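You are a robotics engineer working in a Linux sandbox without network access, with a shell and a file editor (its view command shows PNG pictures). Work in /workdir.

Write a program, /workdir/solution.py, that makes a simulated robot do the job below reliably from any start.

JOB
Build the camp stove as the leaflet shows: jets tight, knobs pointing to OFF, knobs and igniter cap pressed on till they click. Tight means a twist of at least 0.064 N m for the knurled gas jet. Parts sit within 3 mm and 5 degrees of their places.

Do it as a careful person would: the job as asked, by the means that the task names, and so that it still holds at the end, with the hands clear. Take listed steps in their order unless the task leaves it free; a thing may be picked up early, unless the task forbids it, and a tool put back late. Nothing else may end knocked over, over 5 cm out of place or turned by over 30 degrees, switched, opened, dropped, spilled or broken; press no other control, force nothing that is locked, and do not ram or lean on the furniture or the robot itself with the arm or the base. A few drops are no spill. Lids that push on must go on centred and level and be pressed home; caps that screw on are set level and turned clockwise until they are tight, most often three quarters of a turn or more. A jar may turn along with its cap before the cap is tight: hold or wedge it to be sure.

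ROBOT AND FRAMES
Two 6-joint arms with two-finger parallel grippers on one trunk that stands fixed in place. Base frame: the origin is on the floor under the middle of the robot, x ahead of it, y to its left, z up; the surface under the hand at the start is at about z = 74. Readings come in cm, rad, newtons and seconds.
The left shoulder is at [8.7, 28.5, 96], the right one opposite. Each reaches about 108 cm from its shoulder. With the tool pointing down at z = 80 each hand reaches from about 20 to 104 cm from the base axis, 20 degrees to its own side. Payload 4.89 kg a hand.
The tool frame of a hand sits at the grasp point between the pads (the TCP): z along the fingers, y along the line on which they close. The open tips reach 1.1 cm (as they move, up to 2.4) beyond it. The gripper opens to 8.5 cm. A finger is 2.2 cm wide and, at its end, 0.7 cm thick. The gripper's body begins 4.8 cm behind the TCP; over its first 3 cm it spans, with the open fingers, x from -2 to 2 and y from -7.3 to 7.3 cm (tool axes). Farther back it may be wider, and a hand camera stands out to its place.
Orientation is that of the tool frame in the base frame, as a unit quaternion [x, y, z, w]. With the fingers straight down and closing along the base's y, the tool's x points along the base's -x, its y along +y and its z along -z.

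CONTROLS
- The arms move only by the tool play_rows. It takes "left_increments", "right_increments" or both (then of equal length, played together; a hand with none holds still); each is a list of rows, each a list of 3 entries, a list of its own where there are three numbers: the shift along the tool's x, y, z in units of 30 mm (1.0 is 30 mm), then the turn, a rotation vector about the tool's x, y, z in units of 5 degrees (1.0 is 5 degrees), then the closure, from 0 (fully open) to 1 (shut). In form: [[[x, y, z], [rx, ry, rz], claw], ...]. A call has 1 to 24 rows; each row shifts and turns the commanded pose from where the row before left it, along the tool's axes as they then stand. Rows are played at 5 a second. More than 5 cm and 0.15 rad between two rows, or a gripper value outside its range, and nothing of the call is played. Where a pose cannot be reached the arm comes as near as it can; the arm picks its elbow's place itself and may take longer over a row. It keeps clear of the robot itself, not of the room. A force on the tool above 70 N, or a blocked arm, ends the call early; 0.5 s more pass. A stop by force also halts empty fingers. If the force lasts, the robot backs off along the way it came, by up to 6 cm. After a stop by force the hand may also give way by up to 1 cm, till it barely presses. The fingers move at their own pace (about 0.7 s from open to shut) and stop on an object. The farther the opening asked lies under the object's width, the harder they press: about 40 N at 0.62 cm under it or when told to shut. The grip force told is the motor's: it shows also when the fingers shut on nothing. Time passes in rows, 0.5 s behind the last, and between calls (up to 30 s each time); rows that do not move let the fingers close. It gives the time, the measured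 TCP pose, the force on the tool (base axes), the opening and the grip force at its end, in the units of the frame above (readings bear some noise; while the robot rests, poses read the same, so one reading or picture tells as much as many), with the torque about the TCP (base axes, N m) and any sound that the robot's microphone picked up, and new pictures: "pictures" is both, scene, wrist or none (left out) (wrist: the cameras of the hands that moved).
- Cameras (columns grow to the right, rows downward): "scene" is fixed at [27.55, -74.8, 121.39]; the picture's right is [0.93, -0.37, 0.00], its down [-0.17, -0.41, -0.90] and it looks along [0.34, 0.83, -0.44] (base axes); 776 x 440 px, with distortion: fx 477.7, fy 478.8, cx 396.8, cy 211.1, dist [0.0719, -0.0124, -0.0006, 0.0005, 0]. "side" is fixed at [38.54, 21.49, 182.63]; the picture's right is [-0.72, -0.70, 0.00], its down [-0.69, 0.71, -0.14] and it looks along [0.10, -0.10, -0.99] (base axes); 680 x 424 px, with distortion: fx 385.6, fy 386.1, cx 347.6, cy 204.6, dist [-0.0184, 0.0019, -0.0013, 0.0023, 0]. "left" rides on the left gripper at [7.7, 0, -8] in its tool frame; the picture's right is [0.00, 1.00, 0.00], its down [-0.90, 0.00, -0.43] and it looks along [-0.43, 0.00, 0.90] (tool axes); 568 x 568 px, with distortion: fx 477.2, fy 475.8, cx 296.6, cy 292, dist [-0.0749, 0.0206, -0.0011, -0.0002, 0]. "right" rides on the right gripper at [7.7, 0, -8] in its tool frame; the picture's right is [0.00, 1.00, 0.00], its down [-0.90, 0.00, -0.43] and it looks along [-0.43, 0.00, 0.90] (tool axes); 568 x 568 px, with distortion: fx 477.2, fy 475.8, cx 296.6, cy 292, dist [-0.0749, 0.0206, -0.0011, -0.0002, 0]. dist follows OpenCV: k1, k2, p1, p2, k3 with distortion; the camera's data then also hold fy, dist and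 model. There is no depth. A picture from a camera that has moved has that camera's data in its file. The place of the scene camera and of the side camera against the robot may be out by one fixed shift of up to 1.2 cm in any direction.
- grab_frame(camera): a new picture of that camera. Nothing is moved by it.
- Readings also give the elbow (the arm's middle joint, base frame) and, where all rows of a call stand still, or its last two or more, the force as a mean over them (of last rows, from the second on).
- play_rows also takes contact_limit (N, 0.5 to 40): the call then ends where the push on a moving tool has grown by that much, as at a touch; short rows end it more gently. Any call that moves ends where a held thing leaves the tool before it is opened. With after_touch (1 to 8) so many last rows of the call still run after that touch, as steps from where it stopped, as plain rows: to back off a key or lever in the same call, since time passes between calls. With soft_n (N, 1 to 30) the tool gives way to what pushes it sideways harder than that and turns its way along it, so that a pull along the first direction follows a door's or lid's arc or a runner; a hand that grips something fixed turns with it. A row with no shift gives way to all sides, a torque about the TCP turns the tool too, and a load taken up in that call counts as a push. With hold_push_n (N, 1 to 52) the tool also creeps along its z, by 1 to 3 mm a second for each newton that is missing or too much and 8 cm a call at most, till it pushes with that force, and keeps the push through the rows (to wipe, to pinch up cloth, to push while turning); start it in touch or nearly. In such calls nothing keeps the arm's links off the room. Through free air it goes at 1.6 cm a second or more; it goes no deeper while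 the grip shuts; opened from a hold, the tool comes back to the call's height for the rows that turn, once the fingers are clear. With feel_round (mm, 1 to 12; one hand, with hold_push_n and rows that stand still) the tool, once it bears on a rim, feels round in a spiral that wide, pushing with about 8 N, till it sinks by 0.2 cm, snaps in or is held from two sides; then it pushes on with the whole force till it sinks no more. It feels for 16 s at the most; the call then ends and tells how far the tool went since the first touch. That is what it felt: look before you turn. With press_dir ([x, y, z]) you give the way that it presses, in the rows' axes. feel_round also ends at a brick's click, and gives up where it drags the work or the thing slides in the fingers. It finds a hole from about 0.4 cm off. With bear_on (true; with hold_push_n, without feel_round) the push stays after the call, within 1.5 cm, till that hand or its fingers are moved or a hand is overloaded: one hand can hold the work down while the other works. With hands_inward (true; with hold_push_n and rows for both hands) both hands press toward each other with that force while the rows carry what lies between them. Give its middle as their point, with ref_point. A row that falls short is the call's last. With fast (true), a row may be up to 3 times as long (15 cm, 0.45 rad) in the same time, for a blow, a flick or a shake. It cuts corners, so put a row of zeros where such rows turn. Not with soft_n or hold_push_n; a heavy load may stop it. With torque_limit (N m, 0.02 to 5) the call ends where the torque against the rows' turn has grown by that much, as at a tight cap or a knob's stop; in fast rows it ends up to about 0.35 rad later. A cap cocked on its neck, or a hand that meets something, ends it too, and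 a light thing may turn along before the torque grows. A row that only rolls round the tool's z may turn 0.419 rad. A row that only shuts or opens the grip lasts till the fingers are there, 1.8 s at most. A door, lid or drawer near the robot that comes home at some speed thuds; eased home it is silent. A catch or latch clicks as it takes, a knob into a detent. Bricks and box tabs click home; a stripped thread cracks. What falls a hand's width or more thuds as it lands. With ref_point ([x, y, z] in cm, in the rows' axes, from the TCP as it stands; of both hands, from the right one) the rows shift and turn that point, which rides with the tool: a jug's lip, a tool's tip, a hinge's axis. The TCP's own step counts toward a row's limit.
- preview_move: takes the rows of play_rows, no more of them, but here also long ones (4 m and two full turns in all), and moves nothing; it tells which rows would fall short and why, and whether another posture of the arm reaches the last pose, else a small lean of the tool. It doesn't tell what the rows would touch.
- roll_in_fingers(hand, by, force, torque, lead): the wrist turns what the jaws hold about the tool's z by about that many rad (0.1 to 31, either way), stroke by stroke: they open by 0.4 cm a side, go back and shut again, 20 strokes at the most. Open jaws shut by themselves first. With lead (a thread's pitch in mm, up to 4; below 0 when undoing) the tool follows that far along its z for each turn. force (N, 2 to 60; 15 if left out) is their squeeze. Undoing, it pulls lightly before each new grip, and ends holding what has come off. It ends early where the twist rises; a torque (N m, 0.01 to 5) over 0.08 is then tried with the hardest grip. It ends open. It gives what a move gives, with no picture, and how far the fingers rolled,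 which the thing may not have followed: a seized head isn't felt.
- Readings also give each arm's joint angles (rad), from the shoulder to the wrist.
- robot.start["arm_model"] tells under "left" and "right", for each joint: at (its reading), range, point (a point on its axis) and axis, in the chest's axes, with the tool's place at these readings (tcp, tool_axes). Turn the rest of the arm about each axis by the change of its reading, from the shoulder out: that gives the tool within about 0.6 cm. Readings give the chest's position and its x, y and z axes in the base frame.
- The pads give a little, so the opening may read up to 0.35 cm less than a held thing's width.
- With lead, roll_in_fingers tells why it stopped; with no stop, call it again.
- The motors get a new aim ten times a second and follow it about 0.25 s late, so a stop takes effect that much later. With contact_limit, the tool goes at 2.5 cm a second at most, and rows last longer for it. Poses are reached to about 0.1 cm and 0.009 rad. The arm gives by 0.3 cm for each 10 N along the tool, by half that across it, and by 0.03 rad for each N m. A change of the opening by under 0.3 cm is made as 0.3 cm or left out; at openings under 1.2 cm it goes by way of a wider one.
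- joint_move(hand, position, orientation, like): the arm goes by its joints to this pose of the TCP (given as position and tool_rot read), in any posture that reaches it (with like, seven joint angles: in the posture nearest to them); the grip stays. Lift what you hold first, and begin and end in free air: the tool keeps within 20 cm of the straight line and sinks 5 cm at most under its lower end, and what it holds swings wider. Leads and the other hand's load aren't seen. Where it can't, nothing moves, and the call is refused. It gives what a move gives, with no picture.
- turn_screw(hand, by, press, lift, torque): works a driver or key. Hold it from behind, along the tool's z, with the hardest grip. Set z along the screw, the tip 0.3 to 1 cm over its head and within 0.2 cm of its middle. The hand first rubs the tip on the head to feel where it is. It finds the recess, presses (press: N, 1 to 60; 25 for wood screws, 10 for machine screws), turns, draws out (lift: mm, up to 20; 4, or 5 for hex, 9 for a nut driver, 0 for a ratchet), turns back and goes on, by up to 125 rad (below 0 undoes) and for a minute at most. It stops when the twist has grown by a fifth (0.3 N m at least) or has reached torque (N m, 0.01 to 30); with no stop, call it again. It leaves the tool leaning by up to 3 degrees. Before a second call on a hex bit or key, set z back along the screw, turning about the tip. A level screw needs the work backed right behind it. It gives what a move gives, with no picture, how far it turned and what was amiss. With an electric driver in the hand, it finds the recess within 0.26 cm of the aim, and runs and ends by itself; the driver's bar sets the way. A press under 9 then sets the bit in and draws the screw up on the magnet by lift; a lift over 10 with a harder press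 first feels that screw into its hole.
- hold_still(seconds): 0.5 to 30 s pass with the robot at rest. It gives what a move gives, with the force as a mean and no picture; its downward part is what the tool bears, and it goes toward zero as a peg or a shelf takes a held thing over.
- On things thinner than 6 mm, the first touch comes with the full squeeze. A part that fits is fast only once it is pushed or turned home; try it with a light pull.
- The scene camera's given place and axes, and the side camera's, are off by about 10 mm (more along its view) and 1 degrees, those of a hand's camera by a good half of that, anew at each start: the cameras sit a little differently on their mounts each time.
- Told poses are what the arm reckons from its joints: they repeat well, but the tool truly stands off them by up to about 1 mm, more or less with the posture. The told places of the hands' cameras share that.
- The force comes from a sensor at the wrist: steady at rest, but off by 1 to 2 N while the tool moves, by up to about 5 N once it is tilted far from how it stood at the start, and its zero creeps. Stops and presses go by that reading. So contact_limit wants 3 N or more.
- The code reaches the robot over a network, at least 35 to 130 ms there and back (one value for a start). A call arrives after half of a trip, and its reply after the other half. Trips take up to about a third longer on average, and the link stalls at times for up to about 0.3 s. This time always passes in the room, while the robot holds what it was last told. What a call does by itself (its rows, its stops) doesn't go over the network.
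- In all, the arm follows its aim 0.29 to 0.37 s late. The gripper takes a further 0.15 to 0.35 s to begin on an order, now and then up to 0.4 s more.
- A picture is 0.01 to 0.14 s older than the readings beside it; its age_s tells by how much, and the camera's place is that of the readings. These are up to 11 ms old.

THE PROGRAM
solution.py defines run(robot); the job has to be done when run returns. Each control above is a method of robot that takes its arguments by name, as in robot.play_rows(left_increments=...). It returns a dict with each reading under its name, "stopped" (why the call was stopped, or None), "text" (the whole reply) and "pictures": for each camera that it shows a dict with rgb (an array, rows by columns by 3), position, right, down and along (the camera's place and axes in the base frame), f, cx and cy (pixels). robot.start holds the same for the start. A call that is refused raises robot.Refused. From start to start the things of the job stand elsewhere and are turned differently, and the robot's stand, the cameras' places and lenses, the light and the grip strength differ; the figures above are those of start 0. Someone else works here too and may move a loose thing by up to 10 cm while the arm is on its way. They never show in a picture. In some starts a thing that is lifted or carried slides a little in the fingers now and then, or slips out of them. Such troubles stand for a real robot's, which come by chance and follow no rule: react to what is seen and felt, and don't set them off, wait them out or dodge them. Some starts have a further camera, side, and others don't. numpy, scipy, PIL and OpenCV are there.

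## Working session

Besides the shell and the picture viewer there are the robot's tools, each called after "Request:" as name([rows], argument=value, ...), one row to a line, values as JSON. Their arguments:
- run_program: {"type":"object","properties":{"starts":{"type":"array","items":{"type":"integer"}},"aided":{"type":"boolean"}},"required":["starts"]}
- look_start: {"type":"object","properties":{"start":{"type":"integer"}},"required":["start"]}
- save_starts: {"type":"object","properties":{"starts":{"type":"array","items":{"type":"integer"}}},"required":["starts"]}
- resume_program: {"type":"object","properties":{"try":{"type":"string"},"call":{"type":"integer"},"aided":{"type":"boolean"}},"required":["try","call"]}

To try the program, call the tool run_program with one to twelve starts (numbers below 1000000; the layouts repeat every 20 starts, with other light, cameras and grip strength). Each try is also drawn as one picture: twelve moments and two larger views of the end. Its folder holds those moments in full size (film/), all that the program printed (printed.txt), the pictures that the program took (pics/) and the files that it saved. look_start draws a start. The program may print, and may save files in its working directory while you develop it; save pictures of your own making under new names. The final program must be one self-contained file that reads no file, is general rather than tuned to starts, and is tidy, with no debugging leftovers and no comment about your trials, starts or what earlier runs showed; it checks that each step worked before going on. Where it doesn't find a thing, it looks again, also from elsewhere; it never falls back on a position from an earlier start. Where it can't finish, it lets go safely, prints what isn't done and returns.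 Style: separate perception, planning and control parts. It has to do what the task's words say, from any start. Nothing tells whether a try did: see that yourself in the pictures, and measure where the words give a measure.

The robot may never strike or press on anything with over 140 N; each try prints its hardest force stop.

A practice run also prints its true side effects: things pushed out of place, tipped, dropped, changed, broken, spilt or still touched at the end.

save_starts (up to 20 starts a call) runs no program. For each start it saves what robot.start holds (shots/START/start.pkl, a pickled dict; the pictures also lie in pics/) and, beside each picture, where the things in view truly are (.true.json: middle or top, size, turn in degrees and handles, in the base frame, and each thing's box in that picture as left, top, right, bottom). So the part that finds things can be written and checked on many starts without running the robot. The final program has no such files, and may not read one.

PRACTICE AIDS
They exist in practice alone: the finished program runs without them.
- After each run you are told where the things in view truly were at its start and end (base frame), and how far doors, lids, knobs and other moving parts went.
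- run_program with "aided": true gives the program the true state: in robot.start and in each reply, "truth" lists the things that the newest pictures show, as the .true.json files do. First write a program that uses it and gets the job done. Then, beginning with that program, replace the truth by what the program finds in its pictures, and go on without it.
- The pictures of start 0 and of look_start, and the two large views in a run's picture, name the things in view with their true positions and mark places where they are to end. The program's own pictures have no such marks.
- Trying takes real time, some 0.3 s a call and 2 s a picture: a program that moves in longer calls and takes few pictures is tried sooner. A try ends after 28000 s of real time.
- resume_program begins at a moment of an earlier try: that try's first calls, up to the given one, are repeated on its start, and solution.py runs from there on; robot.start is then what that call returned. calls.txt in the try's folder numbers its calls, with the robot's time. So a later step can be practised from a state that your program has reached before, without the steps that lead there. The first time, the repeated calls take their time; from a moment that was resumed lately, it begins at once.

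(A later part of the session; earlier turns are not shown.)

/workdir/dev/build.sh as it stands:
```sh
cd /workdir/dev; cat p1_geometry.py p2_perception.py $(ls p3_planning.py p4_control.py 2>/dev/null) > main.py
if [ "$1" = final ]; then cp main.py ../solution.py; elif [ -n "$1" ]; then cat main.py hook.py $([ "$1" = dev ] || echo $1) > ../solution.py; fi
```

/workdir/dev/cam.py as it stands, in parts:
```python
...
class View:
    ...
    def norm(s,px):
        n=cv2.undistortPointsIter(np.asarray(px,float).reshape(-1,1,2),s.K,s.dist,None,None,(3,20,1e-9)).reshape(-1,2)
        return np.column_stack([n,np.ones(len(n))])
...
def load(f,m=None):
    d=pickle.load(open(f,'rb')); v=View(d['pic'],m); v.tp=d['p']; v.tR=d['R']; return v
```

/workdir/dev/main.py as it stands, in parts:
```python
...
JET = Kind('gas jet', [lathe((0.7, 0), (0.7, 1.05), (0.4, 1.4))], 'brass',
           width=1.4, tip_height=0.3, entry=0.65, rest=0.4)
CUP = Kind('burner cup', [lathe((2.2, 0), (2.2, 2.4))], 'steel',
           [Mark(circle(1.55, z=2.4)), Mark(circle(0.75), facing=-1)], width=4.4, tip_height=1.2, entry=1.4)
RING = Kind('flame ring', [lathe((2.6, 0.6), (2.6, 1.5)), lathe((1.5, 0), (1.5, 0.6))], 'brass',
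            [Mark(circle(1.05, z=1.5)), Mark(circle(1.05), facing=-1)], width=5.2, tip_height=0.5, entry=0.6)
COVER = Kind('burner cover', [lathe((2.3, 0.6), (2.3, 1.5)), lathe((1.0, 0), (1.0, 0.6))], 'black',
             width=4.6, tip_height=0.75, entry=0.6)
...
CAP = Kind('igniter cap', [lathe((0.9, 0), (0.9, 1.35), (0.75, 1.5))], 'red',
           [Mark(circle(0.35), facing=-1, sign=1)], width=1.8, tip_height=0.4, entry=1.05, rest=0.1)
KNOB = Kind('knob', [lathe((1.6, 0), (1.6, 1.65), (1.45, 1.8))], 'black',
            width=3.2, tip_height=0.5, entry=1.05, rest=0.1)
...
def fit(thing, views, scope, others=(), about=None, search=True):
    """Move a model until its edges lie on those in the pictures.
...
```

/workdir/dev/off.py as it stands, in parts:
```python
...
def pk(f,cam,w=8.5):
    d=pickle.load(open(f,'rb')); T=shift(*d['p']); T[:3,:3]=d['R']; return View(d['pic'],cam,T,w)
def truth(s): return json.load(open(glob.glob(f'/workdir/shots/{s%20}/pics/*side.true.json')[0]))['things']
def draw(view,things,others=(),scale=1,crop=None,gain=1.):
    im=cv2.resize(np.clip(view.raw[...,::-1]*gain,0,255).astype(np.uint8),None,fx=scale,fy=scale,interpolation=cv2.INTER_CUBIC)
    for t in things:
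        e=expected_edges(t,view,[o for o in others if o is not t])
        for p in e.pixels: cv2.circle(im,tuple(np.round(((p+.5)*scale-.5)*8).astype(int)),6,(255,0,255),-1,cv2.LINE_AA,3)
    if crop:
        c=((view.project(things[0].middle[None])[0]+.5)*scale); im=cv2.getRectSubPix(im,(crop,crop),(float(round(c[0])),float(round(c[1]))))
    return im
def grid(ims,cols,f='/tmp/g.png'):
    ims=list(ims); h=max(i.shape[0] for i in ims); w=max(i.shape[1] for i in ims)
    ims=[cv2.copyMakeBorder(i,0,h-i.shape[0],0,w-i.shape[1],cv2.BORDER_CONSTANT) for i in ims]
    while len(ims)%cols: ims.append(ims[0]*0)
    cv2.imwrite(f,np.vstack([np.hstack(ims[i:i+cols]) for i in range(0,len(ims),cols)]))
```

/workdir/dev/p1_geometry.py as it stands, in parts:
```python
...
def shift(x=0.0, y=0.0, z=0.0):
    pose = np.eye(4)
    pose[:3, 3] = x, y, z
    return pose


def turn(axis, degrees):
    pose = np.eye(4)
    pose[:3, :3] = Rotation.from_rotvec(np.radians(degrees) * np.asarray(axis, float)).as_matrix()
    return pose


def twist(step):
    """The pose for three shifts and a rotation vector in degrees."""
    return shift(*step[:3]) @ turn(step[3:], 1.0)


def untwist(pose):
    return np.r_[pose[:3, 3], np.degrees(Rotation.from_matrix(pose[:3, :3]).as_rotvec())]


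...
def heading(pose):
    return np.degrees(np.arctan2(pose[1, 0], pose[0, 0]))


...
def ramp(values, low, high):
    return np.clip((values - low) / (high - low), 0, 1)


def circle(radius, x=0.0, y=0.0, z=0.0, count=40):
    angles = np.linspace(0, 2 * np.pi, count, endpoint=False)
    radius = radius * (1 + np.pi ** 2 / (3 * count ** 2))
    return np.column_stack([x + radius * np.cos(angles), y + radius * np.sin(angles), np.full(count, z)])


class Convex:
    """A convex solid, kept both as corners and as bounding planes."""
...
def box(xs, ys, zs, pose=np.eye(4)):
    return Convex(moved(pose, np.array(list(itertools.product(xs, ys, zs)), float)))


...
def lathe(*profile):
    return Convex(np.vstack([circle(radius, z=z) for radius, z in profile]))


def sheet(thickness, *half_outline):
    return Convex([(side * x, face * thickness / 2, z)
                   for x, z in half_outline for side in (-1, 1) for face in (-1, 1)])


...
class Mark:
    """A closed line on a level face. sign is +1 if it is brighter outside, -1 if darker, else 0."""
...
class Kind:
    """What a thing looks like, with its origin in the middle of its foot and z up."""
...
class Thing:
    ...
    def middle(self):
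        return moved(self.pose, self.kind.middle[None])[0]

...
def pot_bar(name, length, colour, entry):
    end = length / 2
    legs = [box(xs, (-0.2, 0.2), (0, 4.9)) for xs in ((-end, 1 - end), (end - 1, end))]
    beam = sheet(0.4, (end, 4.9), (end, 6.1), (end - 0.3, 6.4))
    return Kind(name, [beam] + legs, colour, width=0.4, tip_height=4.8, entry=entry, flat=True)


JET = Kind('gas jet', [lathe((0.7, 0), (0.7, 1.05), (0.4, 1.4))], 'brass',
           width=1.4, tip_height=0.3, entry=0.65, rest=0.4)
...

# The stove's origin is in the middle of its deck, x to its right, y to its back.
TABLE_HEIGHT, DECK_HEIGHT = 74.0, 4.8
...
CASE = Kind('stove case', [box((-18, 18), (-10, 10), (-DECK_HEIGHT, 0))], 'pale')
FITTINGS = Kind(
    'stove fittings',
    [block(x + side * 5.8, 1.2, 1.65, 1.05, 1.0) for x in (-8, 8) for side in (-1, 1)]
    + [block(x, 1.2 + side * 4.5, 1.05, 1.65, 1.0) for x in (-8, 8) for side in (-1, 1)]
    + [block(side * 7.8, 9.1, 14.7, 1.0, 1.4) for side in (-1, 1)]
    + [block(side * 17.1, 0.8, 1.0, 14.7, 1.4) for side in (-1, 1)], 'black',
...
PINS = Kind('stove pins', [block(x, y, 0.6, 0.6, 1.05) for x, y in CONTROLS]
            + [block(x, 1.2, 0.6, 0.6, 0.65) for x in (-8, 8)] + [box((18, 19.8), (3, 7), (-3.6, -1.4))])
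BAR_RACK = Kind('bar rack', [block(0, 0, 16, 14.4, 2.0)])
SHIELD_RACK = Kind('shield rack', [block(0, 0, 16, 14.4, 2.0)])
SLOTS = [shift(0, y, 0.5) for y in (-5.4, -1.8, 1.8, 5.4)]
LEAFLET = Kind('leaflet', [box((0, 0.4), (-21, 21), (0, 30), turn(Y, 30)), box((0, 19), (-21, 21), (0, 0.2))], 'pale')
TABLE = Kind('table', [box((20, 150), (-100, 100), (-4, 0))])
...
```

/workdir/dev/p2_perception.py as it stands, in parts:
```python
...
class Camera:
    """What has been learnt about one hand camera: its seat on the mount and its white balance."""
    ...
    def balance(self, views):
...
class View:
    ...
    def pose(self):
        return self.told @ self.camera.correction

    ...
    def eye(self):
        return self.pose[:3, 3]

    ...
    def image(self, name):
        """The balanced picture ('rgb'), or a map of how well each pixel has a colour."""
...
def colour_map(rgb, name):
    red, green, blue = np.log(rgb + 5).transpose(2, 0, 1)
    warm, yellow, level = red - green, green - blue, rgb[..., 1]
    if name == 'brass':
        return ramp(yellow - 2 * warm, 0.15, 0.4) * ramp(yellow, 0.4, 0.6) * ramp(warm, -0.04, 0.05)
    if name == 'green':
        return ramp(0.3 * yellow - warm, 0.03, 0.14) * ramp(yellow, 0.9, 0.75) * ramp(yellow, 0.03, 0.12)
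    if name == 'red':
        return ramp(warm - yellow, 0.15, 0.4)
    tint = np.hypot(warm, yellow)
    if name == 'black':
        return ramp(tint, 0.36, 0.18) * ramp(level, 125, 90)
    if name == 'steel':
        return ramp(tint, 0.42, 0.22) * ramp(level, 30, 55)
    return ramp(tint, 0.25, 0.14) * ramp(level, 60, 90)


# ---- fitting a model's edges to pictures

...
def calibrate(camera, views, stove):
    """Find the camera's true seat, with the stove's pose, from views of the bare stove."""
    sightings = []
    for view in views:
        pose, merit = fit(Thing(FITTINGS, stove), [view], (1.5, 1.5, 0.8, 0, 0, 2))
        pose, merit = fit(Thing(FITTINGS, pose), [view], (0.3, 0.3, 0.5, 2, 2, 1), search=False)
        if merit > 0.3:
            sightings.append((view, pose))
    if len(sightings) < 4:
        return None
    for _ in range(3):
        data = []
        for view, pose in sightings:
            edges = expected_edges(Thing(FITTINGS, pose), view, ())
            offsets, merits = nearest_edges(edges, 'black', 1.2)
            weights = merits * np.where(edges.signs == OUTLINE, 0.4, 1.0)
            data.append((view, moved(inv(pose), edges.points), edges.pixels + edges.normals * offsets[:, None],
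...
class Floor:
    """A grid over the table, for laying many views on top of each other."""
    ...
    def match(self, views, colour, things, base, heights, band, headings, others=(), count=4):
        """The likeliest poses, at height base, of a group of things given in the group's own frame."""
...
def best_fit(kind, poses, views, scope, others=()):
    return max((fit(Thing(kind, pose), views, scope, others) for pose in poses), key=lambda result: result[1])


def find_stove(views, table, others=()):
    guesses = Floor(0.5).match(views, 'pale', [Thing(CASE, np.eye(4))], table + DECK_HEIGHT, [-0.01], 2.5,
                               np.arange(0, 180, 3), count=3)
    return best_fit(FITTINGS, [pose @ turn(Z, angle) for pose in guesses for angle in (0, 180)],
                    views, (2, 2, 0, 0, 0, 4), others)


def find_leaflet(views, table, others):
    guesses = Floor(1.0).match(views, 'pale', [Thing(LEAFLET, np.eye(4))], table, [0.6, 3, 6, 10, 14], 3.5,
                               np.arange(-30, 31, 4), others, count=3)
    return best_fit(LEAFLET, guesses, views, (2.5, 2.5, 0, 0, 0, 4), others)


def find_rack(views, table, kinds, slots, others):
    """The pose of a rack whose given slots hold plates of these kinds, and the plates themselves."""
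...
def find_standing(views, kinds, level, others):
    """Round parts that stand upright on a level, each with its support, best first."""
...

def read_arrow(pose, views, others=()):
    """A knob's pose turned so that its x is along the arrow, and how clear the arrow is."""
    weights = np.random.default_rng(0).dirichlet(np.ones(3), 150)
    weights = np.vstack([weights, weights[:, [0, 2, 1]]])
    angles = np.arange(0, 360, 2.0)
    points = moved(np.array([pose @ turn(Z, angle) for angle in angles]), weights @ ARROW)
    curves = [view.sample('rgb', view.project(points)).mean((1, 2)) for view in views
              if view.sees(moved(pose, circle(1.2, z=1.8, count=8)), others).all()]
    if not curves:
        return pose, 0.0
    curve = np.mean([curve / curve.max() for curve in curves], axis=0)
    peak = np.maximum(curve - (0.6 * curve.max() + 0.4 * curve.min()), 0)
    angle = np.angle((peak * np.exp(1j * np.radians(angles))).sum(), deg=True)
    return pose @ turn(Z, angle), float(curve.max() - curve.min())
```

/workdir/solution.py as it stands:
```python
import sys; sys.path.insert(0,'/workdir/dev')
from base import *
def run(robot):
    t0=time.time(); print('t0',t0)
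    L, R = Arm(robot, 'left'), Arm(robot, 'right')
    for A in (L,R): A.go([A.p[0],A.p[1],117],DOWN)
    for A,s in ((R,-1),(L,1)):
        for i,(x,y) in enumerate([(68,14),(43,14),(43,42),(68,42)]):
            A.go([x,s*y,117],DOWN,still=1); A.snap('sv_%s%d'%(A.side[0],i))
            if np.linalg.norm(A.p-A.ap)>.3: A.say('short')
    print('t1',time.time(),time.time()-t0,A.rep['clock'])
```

View /tmp/g.png

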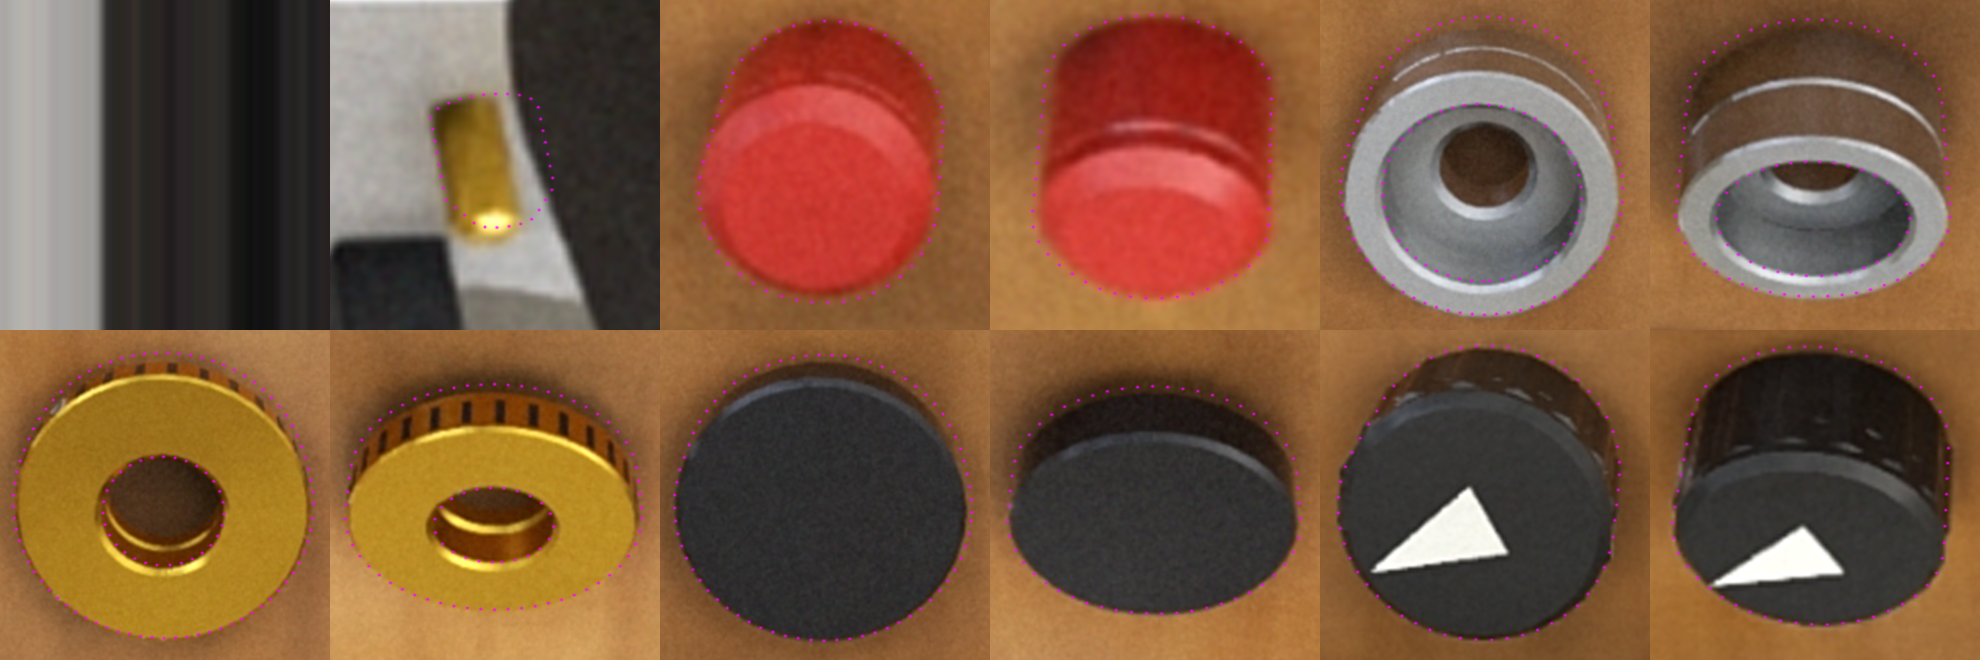

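View /tmp/g1.png

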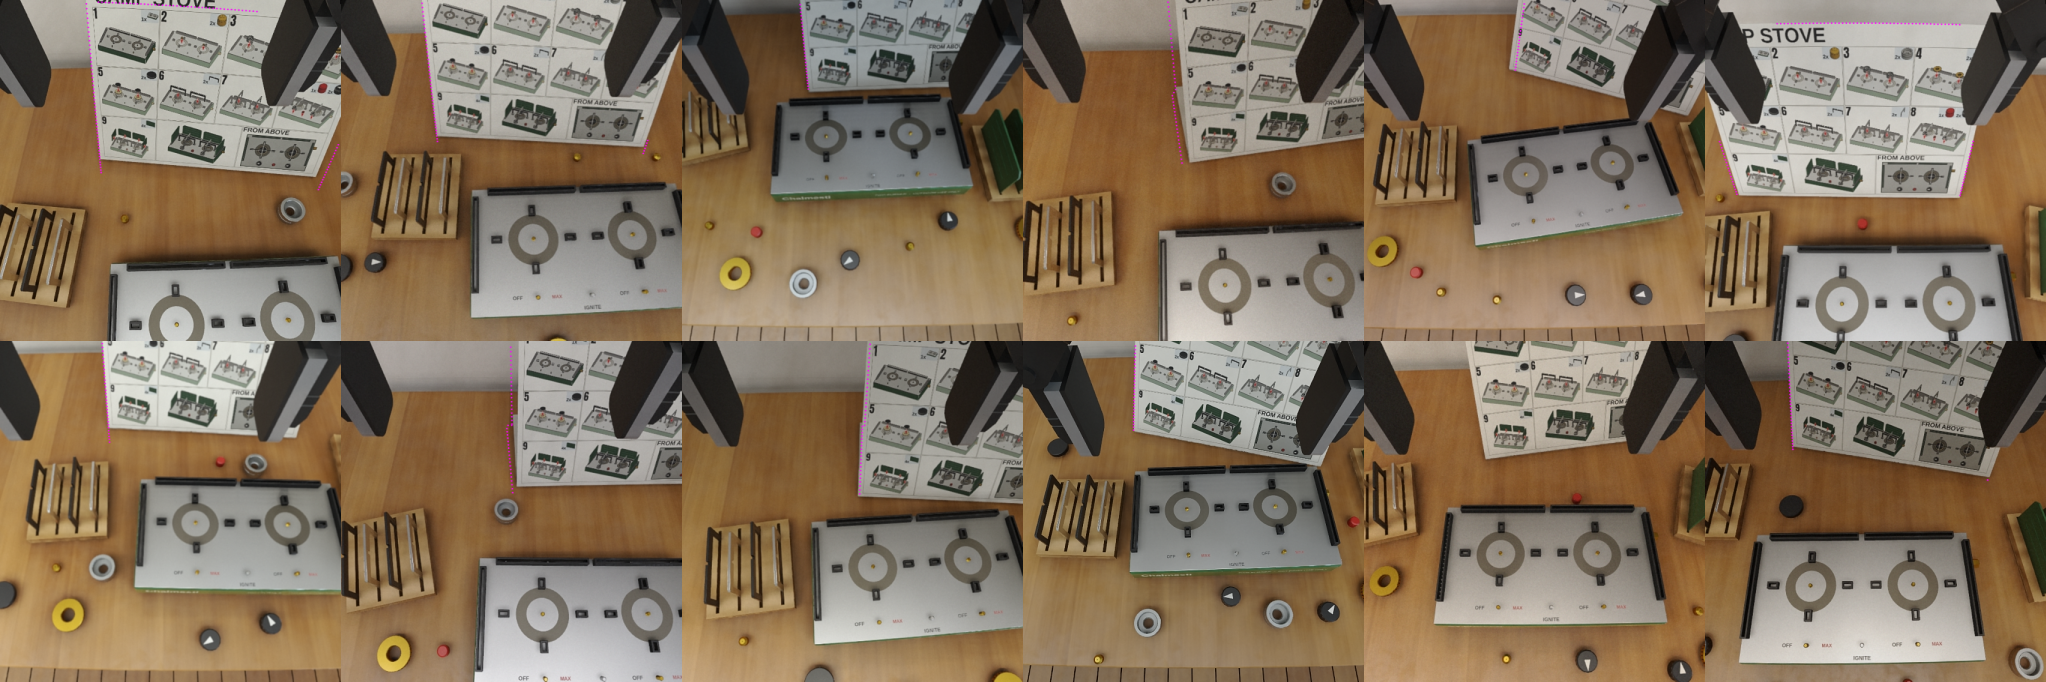

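```bash
cd /workdir; cat > /tmp/t2.py <<'E'
import sys; sys.path.insert(0,'/workdir/dev')
from off import *
D='/workdir/runs/003_start0/'
x=np.load('/workdir/dev/cal0.npy')
cams={'l':Camera(),'r':Camera()}
cams['l'].correction=twist(np.r_[x[7:10],np.degrees(x[10:13])]); cams['r'].correction=twist(np.r_[x[13:16],np.degrees(x[16:19])])
for c in cams.values(): c.slack=.15
def L(n):
    return pk(D+n+'.pkl',cams['l' if n[:3] in('kno','bar') else 'r'])
ims=[]
for n,k,xy in (('jet',JET,(40.02,-9.26)),('jet',CAP,(40.92,-13.16)),('cup',CUP,(75,-8.8)),('ring',RING,(48,-25.5)),('cover',COVER,(53.1,-35.6)),('knob',KNOB,(39.29,10.95))):
    V=[L(n+'0'),L(n+'1')]; t=time.time()
    th=Thing(k,shift(*xy,74.03)); p,m2=fit(th,V,(.5,.5,.0,0,0,0)); th.pose=p
    print(k.name,untwist(p),m2,[untwist(fit(th,[v],(.3,.3,0,0,0,0))[0])[:2].round(3).tolist() for v in V],time.time()-t)
    if k is KNOB: print([ (heading(a),c) for a,c in [read_arrow(p,[v]) for v in V]])
    ims+=[draw(v,[th],scale=150/(k.radius*477/norm(v.eye-th.middle)),crop=330,gain=1.3) for v in V]
grid(ims,6)
E
python /tmp/t2.py; python - <<'E'
import sys; sys.path.insert(0,'/workdir/dev')
from off import *
for s in (10,3,1):
  for h in 'lr':
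    c=Camera(); V=[pk(f'/workdir/runs/010_start{s}/sv_{h}{i}.pkl',c) for i in range(4)]; c.balance(V); print(s,h,c.white)
    if h=='l' and s==10:
        grid([ (V[0].image(n)[::-1,::-1,None]*[255,255,255]).astype(np.uint8) for n in ('pale','steel','black')],3,'/tmp/g1.png')
        print(V[0].image('rgb')[400:500:20,150:400:50])
E
```

```text
gas jet [39.96 -9.28 74.03  0.    0.    0.  ] 0.40586447392097746 [[39.963, -9.289], [39.927, -9.275]] 0.045389413833618164
igniter cap [ 40.86 -13.15  74.03   0.     0.     0.  ] 0.6181047826343609 [[40.87, -13.158], [40.833, -13.14]] 0.03809189796447754
burner cup [74.95 -8.87 74.03  0.    0.    0.  ] 0.4003112518568799 [[74.96, -8.883], [74.837, -8.878]] 0.053214311599731445
flame ring [ 47.87 -25.53  74.03   0.     0.     0.  ] 0.3601666285715896 [[47.943, -25.505], [47.828, -25.556]] 0.05652117729187012
burner cover [ 52.99 -35.7   74.03   0.     0.     0.  ] 0.35893505248996355 [[52.988, -35.694], [52.837, -35.743]] 0.045706748962402344
knob [39.27 11.   74.03  0.    0.    0.  ] 0.44211422715368126 [[39.268, 10.994], [39.304, 11.011]] 0.041878700256347656
[(np.float64(-64.45493752636794), 0.480438232421875), (np.float64(-56.67708669271426), 0.4758497476577759)]
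10 l [0.95 1.   1.08]
[[[162.6  160.52 158.61]
  [148.13 150.52 146.8 ]
  [175.07 173.42 173.44]
  [ 95.71  95.6   90.58]
  [156.54 155.74 154.6 ]]

 [[117.57 116.29 111.94]
  [133.97 133.25 130.97]
  [138.74 137.94 135.67]
  [ 64.64  73.65  64.27]
  [160.01 162.76 162.37]]

 [[121.34 122.21 119.88]
  [ 40.68  54.68  42.91]
  [127.72 130.72 127.18]
  [158.97 162.78 166.16]
  [185.97 184.89 185.22]]

 [[178.56 178.33 178.61]
  [178.43 179.29 177.25]
  [160.36 159.98 156.06]
  [183.33 185.08 183.69]
  [186.81 187.67 185.8 ]]

 [[104.87 116.08 103.65]
  [180.51 182.22 180.7 ]
  [143.95 145.31 142.44]
  [100.35  99.89  95.41]
  [120.78 120.68 118.29]]]
10 r [0.97 1.   1.06]
3 l [0.95 1.   1.07]
3 r [0.96 1.   1.07]
1 l [0.98 1.   1.04]
1 r [0.95 1.   1.07]
```

View /tmp/g.png

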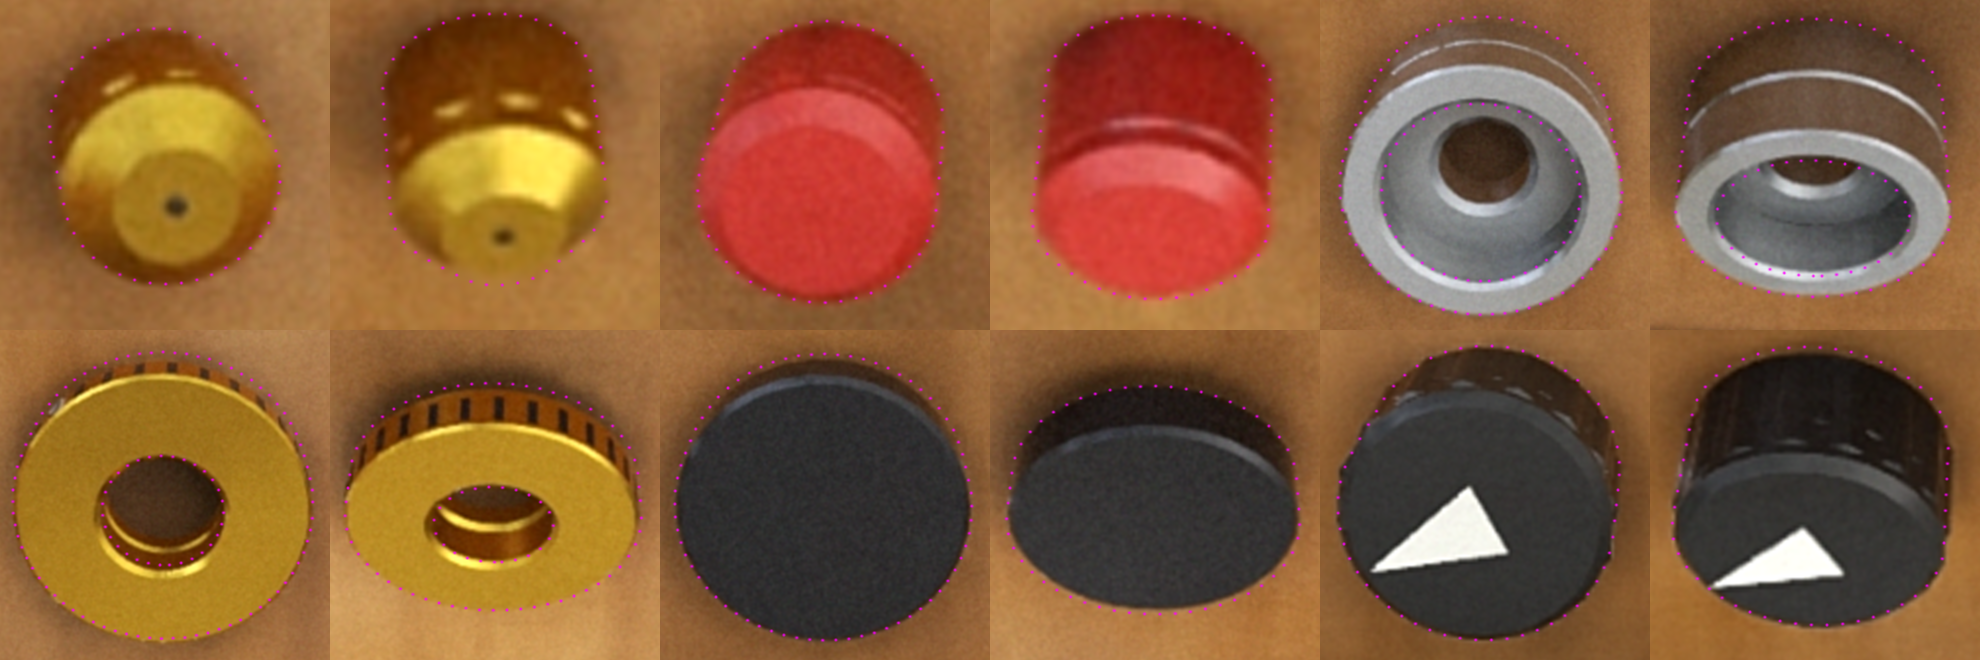

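View /tmp/g1.png

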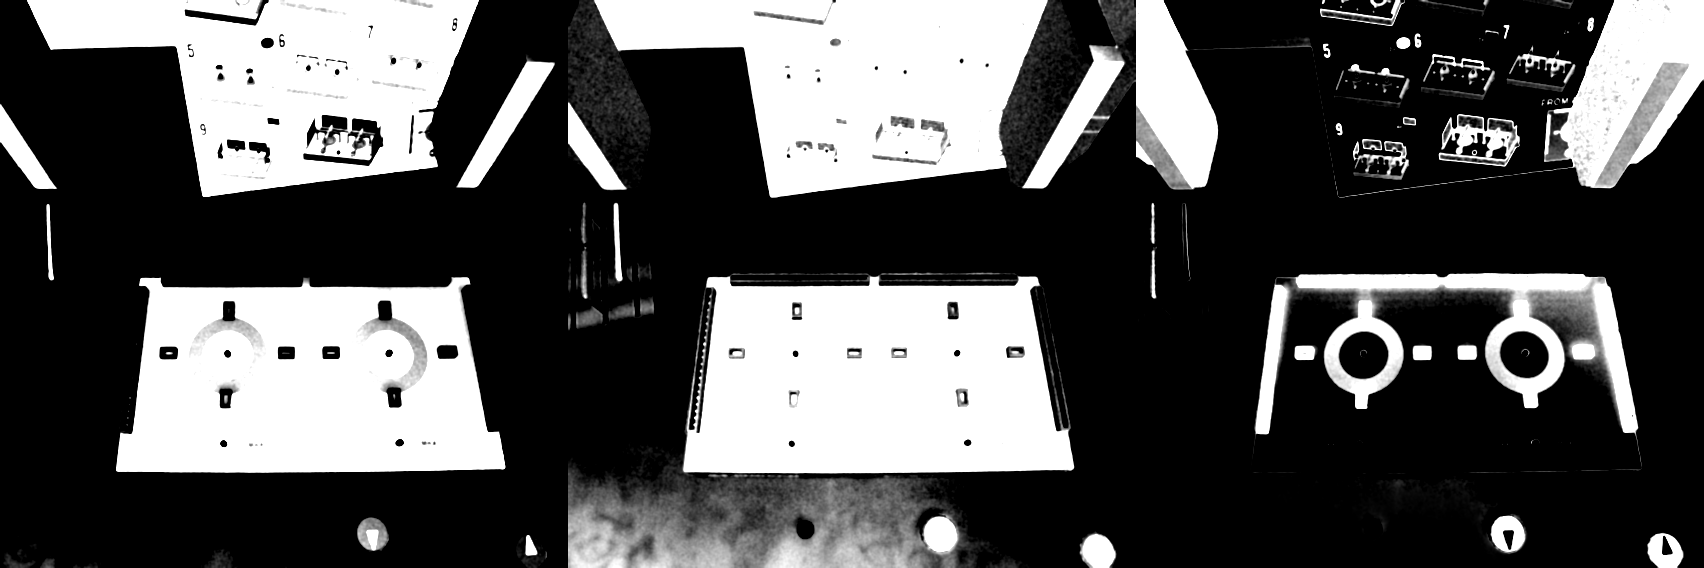

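```bash
cd /workdir; python - <<'E'
import re
p='dev/p1_geometry.py'; s=open(p).read()
a=s.index("JET = Kind("); b=s.index("# The stove's origin")
s=s[:a]+'''JET = Kind('gas jet', [lathe((0.63, 0), (0.69, 0.08), (0.69, 1.04), (0.37, 1.38))], 'brass',
           width=1.4, tip_height=0.3, entry=0.65, rest=0.4)
CUP = Kind('burner cup', [disc(2.2, 0, 2.4)], 'steel',
           [Mark(circle(2.17, z=2.35)), Mark(circle(1.65, z=2.4)),
            Mark(circle(2.17, z=0.05), facing=-1), Mark(circle(0.85), facing=-1)],
           width=4.4, tip_height=1.2, entry=1.4)
RING = Kind('flame ring', [disc(2.6, 0.6, 1.5), disc(1.5, 0, 0.7)], 'brass',
            [Mark(circle(2.58, z=1.43)), Mark(circle(1.13, z=1.5)),
             Mark(circle(2.58, z=0.67), facing=-1), Mark(circle(1.1), facing=-1)],
            width=5.2, tip_height=0.5, entry=0.6)
COVER = Kind('burner cover', [disc(2.3, 0.6, 1.5), disc(1.0, 0, 0.7)], 'dark', width=4.6, tip_height=0.75, entry=0.6)
LONG_BAR = pot_bar('long pot bar', 12.6, 'dark', entry=1.0)
SHORT_BAR = pot_bar('short pot bar', 10.0, 'steel', entry=1.5)
CAP = Kind('igniter cap', [lathe((0.83, 0), (0.89, 0.08), (0.89, 1.3), (0.7, 1.5))], 'red',
           [Mark(circle(0.35), facing=-1, sign=1)], width=1.8, tip_height=0.4, entry=1.05, rest=0.1)
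KNOB = Kind('knob', [lathe((1.48, 0), (1.58, 0.1), (1.58, 1.62), (1.42, 1.78))], 'dark',
            width=3.2, tip_height=0.5, entry=1.05, rest=0.1)
SHIELD = Kind('wind shield', [sheet(0.3, (7, 0), (7, 8.6), (6.1, 9.5))], 'green',
              width=0.3, tip_height=7.1, entry=1.4, flat=True)
ARROW = Kind('arrow', [Convex([(x, y, z) for x, y in ((1.45, 0), (-0.2, 0.47), (-0.2, -0.47)) for z in (1.79, 1.8)])], 'white')

'''+s[b:]
s=s.replace('''def sheet(''','''def disc(radius, bottom, top, bevel=0.09):
    return lathe((radius - bevel, bottom), (radius, bottom + bevel), (radius, top - bevel), (radius - bevel, top))


def sheet(''')
s=s.replace("""[box((0, 0.4), (-21, 21), (0, 30), turn(Y, 30)), box((0, 19), (-21, 21), (0, 0.2))], 'pale')""","""[box((0, 0.4), (-21, 21), (0, 30), turn(Y, 30)), box((1.5, 19), (-21, 21), (0, 0.2))], 'pale')""")
open(p,'w').write(s)
p='dev/p2_perception.py'; s=open(p).read()
a=s.index("    tint = np.hypot"); b=s.index("# ---- fitting")
s=s[:a]+'''    darkest, brightest = {'black': (0, 95), 'dark': (0, 140), 'steel': (50, 999), 'pale': (75, 999), 'white': (140, 999)}[name]
    grey = ramp(np.hypot(warm, yellow) - 0.15 * ramp(level, 80, 30), 0.25, 0.13)
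    return grey * ramp(level, darkest - 15, darkest + 15) * ramp(level, brightest + 20, brightest - 20)


'''+s[b:]
a=s.index("def read_arrow")
s=s[:a]+'''def read_arrow(pose, views, others=()):
    """A knob's pose turned so that its x is along the arrow, and the support for the arrow."""
    guesses = [pose @ turn(Z, angle) for angle in range(0, 360, 30)]
    arrow, merit = best_fit(ARROW, guesses, views, (0.15, 0.15, 0, 0, 0, 22), others)
    return pose @ turn(Z, heading(inv(pose) @ arrow)), merit
'''
s=s.replace('''    guesses = Floor(1.0).match(views, 'pale', [Thing(LEAFLET, np.eye(4))], table, [0.6, 3, 6, 10, 14], 3.5,
                               np.arange(-30, 31, 4), others, count=3)''','''    guesses = Floor(1.0).match(views, 'pale', [Thing(LEAFLET, np.eye(4))], table, [0.1, 3], 3.5,
                               np.arange(-32, 33, 4), others, count=5)''')
s=s.replace("if len(sightings) < 4:","if len(sightings) < 2:")
open(p,'w').write(s)
E
sh dev/build.sh; python /tmp/t2.py; cat > /tmp/t3.py <<'E'
import sys,os; sys.path.insert(0,'/workdir/dev')
from off import *
ims=[]
for s in map(int,sys.argv[1:]):
    f=f'/tmp/sv{s}.pkl'; t=time.time(); T=truth(s)
    if not os.path.exists(f):
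        cams={'l':Camera(),'r':Camera()}
        V={h:[pk(f'/workdir/runs/010_start{s}/sv_{h}{i}.pkl',cams[h]) for i in range(4)] for h in 'lr'}
        for h in 'lr': cams[h].balance(V[h])
        S=shift(*T[0]['centre'][:2],78.8)@turn(Z,T[0]['yaw'])@shift(-.9)
        S,m=find_stove(V['l']+V['r'],74)
        S2=calibrate(cams['l'],V['l'],S)
        S=S2 if S2 is not None else S
        S3=calibrate(cams['r'],V['r'],S)
        if S3 is not None:
            d=S[:3,3]-S3[:3,3]; cams['r'].correction=cams['r'].correction@shift(*(V['r'][0].pose[:3,:3].T@d))
        for c in cams.values(): c.slack=.7
        pickle.dump((cams,S),open(f,'wb'))
    cams,S=pickle.load(open(f,'rb'))
    A=[pk(f'/workdir/runs/010_start{s}/sv_{h}{i}.pkl',cams[h]) for h in 'lr' for i in range(4)]
    tab=S[2,3]-4.8
    known=[Thing(CASE,S),Thing(FITTINGS,S),Thing(PINS,S)]; t=time.time()
    P,m=find_leaflet(A,tab,known); print(s,'leaf',untwist(P)[[0,1,5]],round(m,2),round(time.time()-t,1),end=' ')
    known.append(Thing(LEAFLET,P))
    for kinds,rk,nm in (([SHIELD],SHIELD_RACK,'wind shield'),([SHORT_BAR,LONG_BAR],BAR_RACK,'pot bar')):
        R,pl,m=find_rack(A,tab,kinds,SLOTS,known); tt=[x for x in T if nm in x['name']]
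        err=max(min(norm(p.middle[:2]-x['centre'][:2]) for x in tt if x['name']==p.kind.name) for p in pl)
        print(nm,round(err,1),round(m,2),round(time.time()-t,1),end=' ')
        known+=pl+[Thing(rk,R)]
    F=find_standing(A,[JET,CUP,RING,COVER,CAP,KNOB],tab,known)
    print('\n   ',' '.join('%s%.2f%s'%(f.kind.name.split()[-1],m,'' if f.kind in(JET,CAP,KNOB) or min(norm(f.middle[:2]-x['centre'][:2]) for x in T if x['name']==f.kind.name)<1.5 else '!') for f,m in F[:15]),round(time.time()-t,1))
E
python /tmp/t3.py 0 1 2 3 4 5 > /tmp/o1 & python /tmp/t3.py 6 7 8 9 10 11 > /tmp/o2; wait; cat /tmp/o1 /tmp/o2
```

```text
gas jet [39.98 -9.28 74.03  0.    0.    0.  ] 0.3801047029306434 [[39.98, -9.284], [39.919, -9.274]] 0.04536271095275879
igniter cap [ 40.84 -13.14  74.03   0.     0.     0.  ] 0.5777327641505129 [[40.833, -13.151], [40.766, -13.133]] 0.034105539321899414
burner cup [74.97 -8.87 74.03  0.    0.    0.  ] 0.51011218684353 [[74.969, -8.872], [74.939, -8.882]] 0.06470704078674316
flame ring [ 47.97 -25.56  74.03   0.     0.     0.  ] 0.4869150442777147 [[47.976, -25.564], [47.914, -25.571]] 0.07133984565734863
burner cover [ 53.05 -35.71  74.03   0.     0.     0.  ] 0.4273299099429318 [[53.047, -35.706], [52.918, -35.698]] 0.048168182373046875
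knob [39.31 10.99 74.03  0.    0.    0.  ] 0.46757513264698525 [[39.308, 10.98], [39.366, 11.003]] 0.0406041145324707
[(np.float64(-65.44994202609946), 0.7916468588121023), (np.float64(-64.9120372857197), 0.7466610523370766)]
0 leaf [84.16  6.07 -5.49] 0.61 1.0 wind shield 0.8 0.42 7.9 pot bar 0.6 0.37 13.5 
    cover0.69 cover0.67 cap0.65 knob0.65 cup0.64 jet0.64 ring0.62 knob0.61 ring0.61 cup0.61 jet0.57 knob0.28 knob0.28 knob0.19 cup0.18! 15.9
1 leaf [121.06 -49.07   0.13] 0.46 0.4 wind shield 0.4 0.39 4.3 pot bar 45.1 0.18 9.3 
    cap0.86 cover0.69 knob0.66 ring0.65 ring0.63 cover0.63 cup0.61 cup0.57 knob0.57 cap0.56 jet0.56 jet0.53 cup0.34! cover0.28! knob0.28 14.8
2 leaf [104.26   0.89   3.17] 0.64 0.4 wind shield 0.4 0.39 5.4 pot bar 23.9 0.2 12.3 
    cover0.75 cover0.75 cap0.71 jet0.70 jet0.66 knob0.64 ring0.61 cup0.60 ring0.59 cup0.57 knob0.55 knob0.38 cup0.25! knob0.24 cup0.24! 16.8
3 leaf [88.22 -7.5   9.12] 0.68 0.7 wind shield 0.3 0.42 4.8 pot bar 25.7 0.16 13.5 
    cover0.74 cap0.66 cover0.64 knob0.64 cup0.62 jet0.62 ring0.60 jet0.59 cup0.59 ring0.58 knob0.53 knob0.51 cup0.26! cup0.26! knob0.26 16.2
4 leaf [130.39  41.95   0.1 ] 0.56 0.5 wind shield 0.5 0.34 4.9 pot bar 1.5 0.25 12.0 
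    cover0.74 cover0.74 cap0.69 jet0.67 ring0.65 knob0.64 jet0.64 knob0.60 cup0.59 cup0.58 ring0.57 knob0.35 knob0.29 cover0.28! cover0.28! 17.0
5 leaf [79.13 17.97 -0.32] 0.52 1.3 wind shield 0.5 0.37 5.8 pot bar 0.4 0.38 12.1 
    cover0.70 cover0.69 cap0.64 knob0.64 ring0.63 cup0.58 knob0.56 cup0.56 ring0.53 jet0.51 jet0.46 knob0.39 knob0.27 knob0.18 cover0.17! 13.2
6 leaf [130.75 -44.    -0.13] 0.52 0.5 wind shield 1.0 0.41 6.7 pot bar 1.0 0.23 15.0 
    cover0.77 cover0.70 knob0.68 knob0.67 ring0.63 cap0.63 ring0.62 cup0.60 jet0.58 cup0.57 jet0.51 knob0.30 cover0.29! knob0.29 knob0.28 18.6
7 leaf [89.68 -9.23  2.34] 0.65 0.9 wind shield 0.5 0.39 6.2 pot bar 1.3 0.25 12.9 
    cover0.78 cover0.77 jet0.72 cap0.69 jet0.67 ring0.65 knob0.64 ring0.64 knob0.63 cup0.61 cup0.58 knob0.57 cup0.28! cover0.26! knob0.10 14.6
8 leaf [ 85.44 -10.03  -3.21] 0.68 0.6 wind shield 0.3 0.4 6.3 pot bar 0.2 0.3 11.8 
    cover0.70 cap0.69 knob0.66 knob0.64 cover0.64 cup0.62 ring0.62 jet0.61 cup0.59 ring0.59 jet0.59 cup0.28! knob0.26 cup0.25! knob0.24 13.9
9 leaf [130.75 -44.96  -0.5 ] 0.27 0.4 wind shield 0.6 0.33 6.1 pot bar 0.8 0.33 11.4 
    cap0.79 cover0.79 cover0.71 jet0.69 knob0.66 ring0.64 knob0.63 cup0.63 cup0.60 cap0.57 ring0.56 jet0.46 cover0.27! knob0.27 cover0.26! 15.6
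10 leaf [126.03 -46.98  -0.12] 0.29 0.3 wind shield 0.4 0.33 4.3 pot bar 1.5 0.27 9.9 
    cover0.74 jet0.69 cap0.67 cup0.62 ring0.62 knob0.61 jet0.56 ring0.54 knob0.52 cover0.47 cup0.46 knob0.42 cover0.31! cover0.28! knob0.26 13.5
11 leaf [ 95.03   9.37 -11.36] 0.65 0.5 wind shield 0.5 0.4 4.4 pot bar 55.9 0.13 10.7 
    jet0.73 cover0.72 cover0.69 cap0.68 ring0.65 jet0.63 cup0.63 ring0.59 knob0.59 cup0.59 knob0.57 knob0.56 knob0.34 knob0.23 cover0.22! 15.0
```

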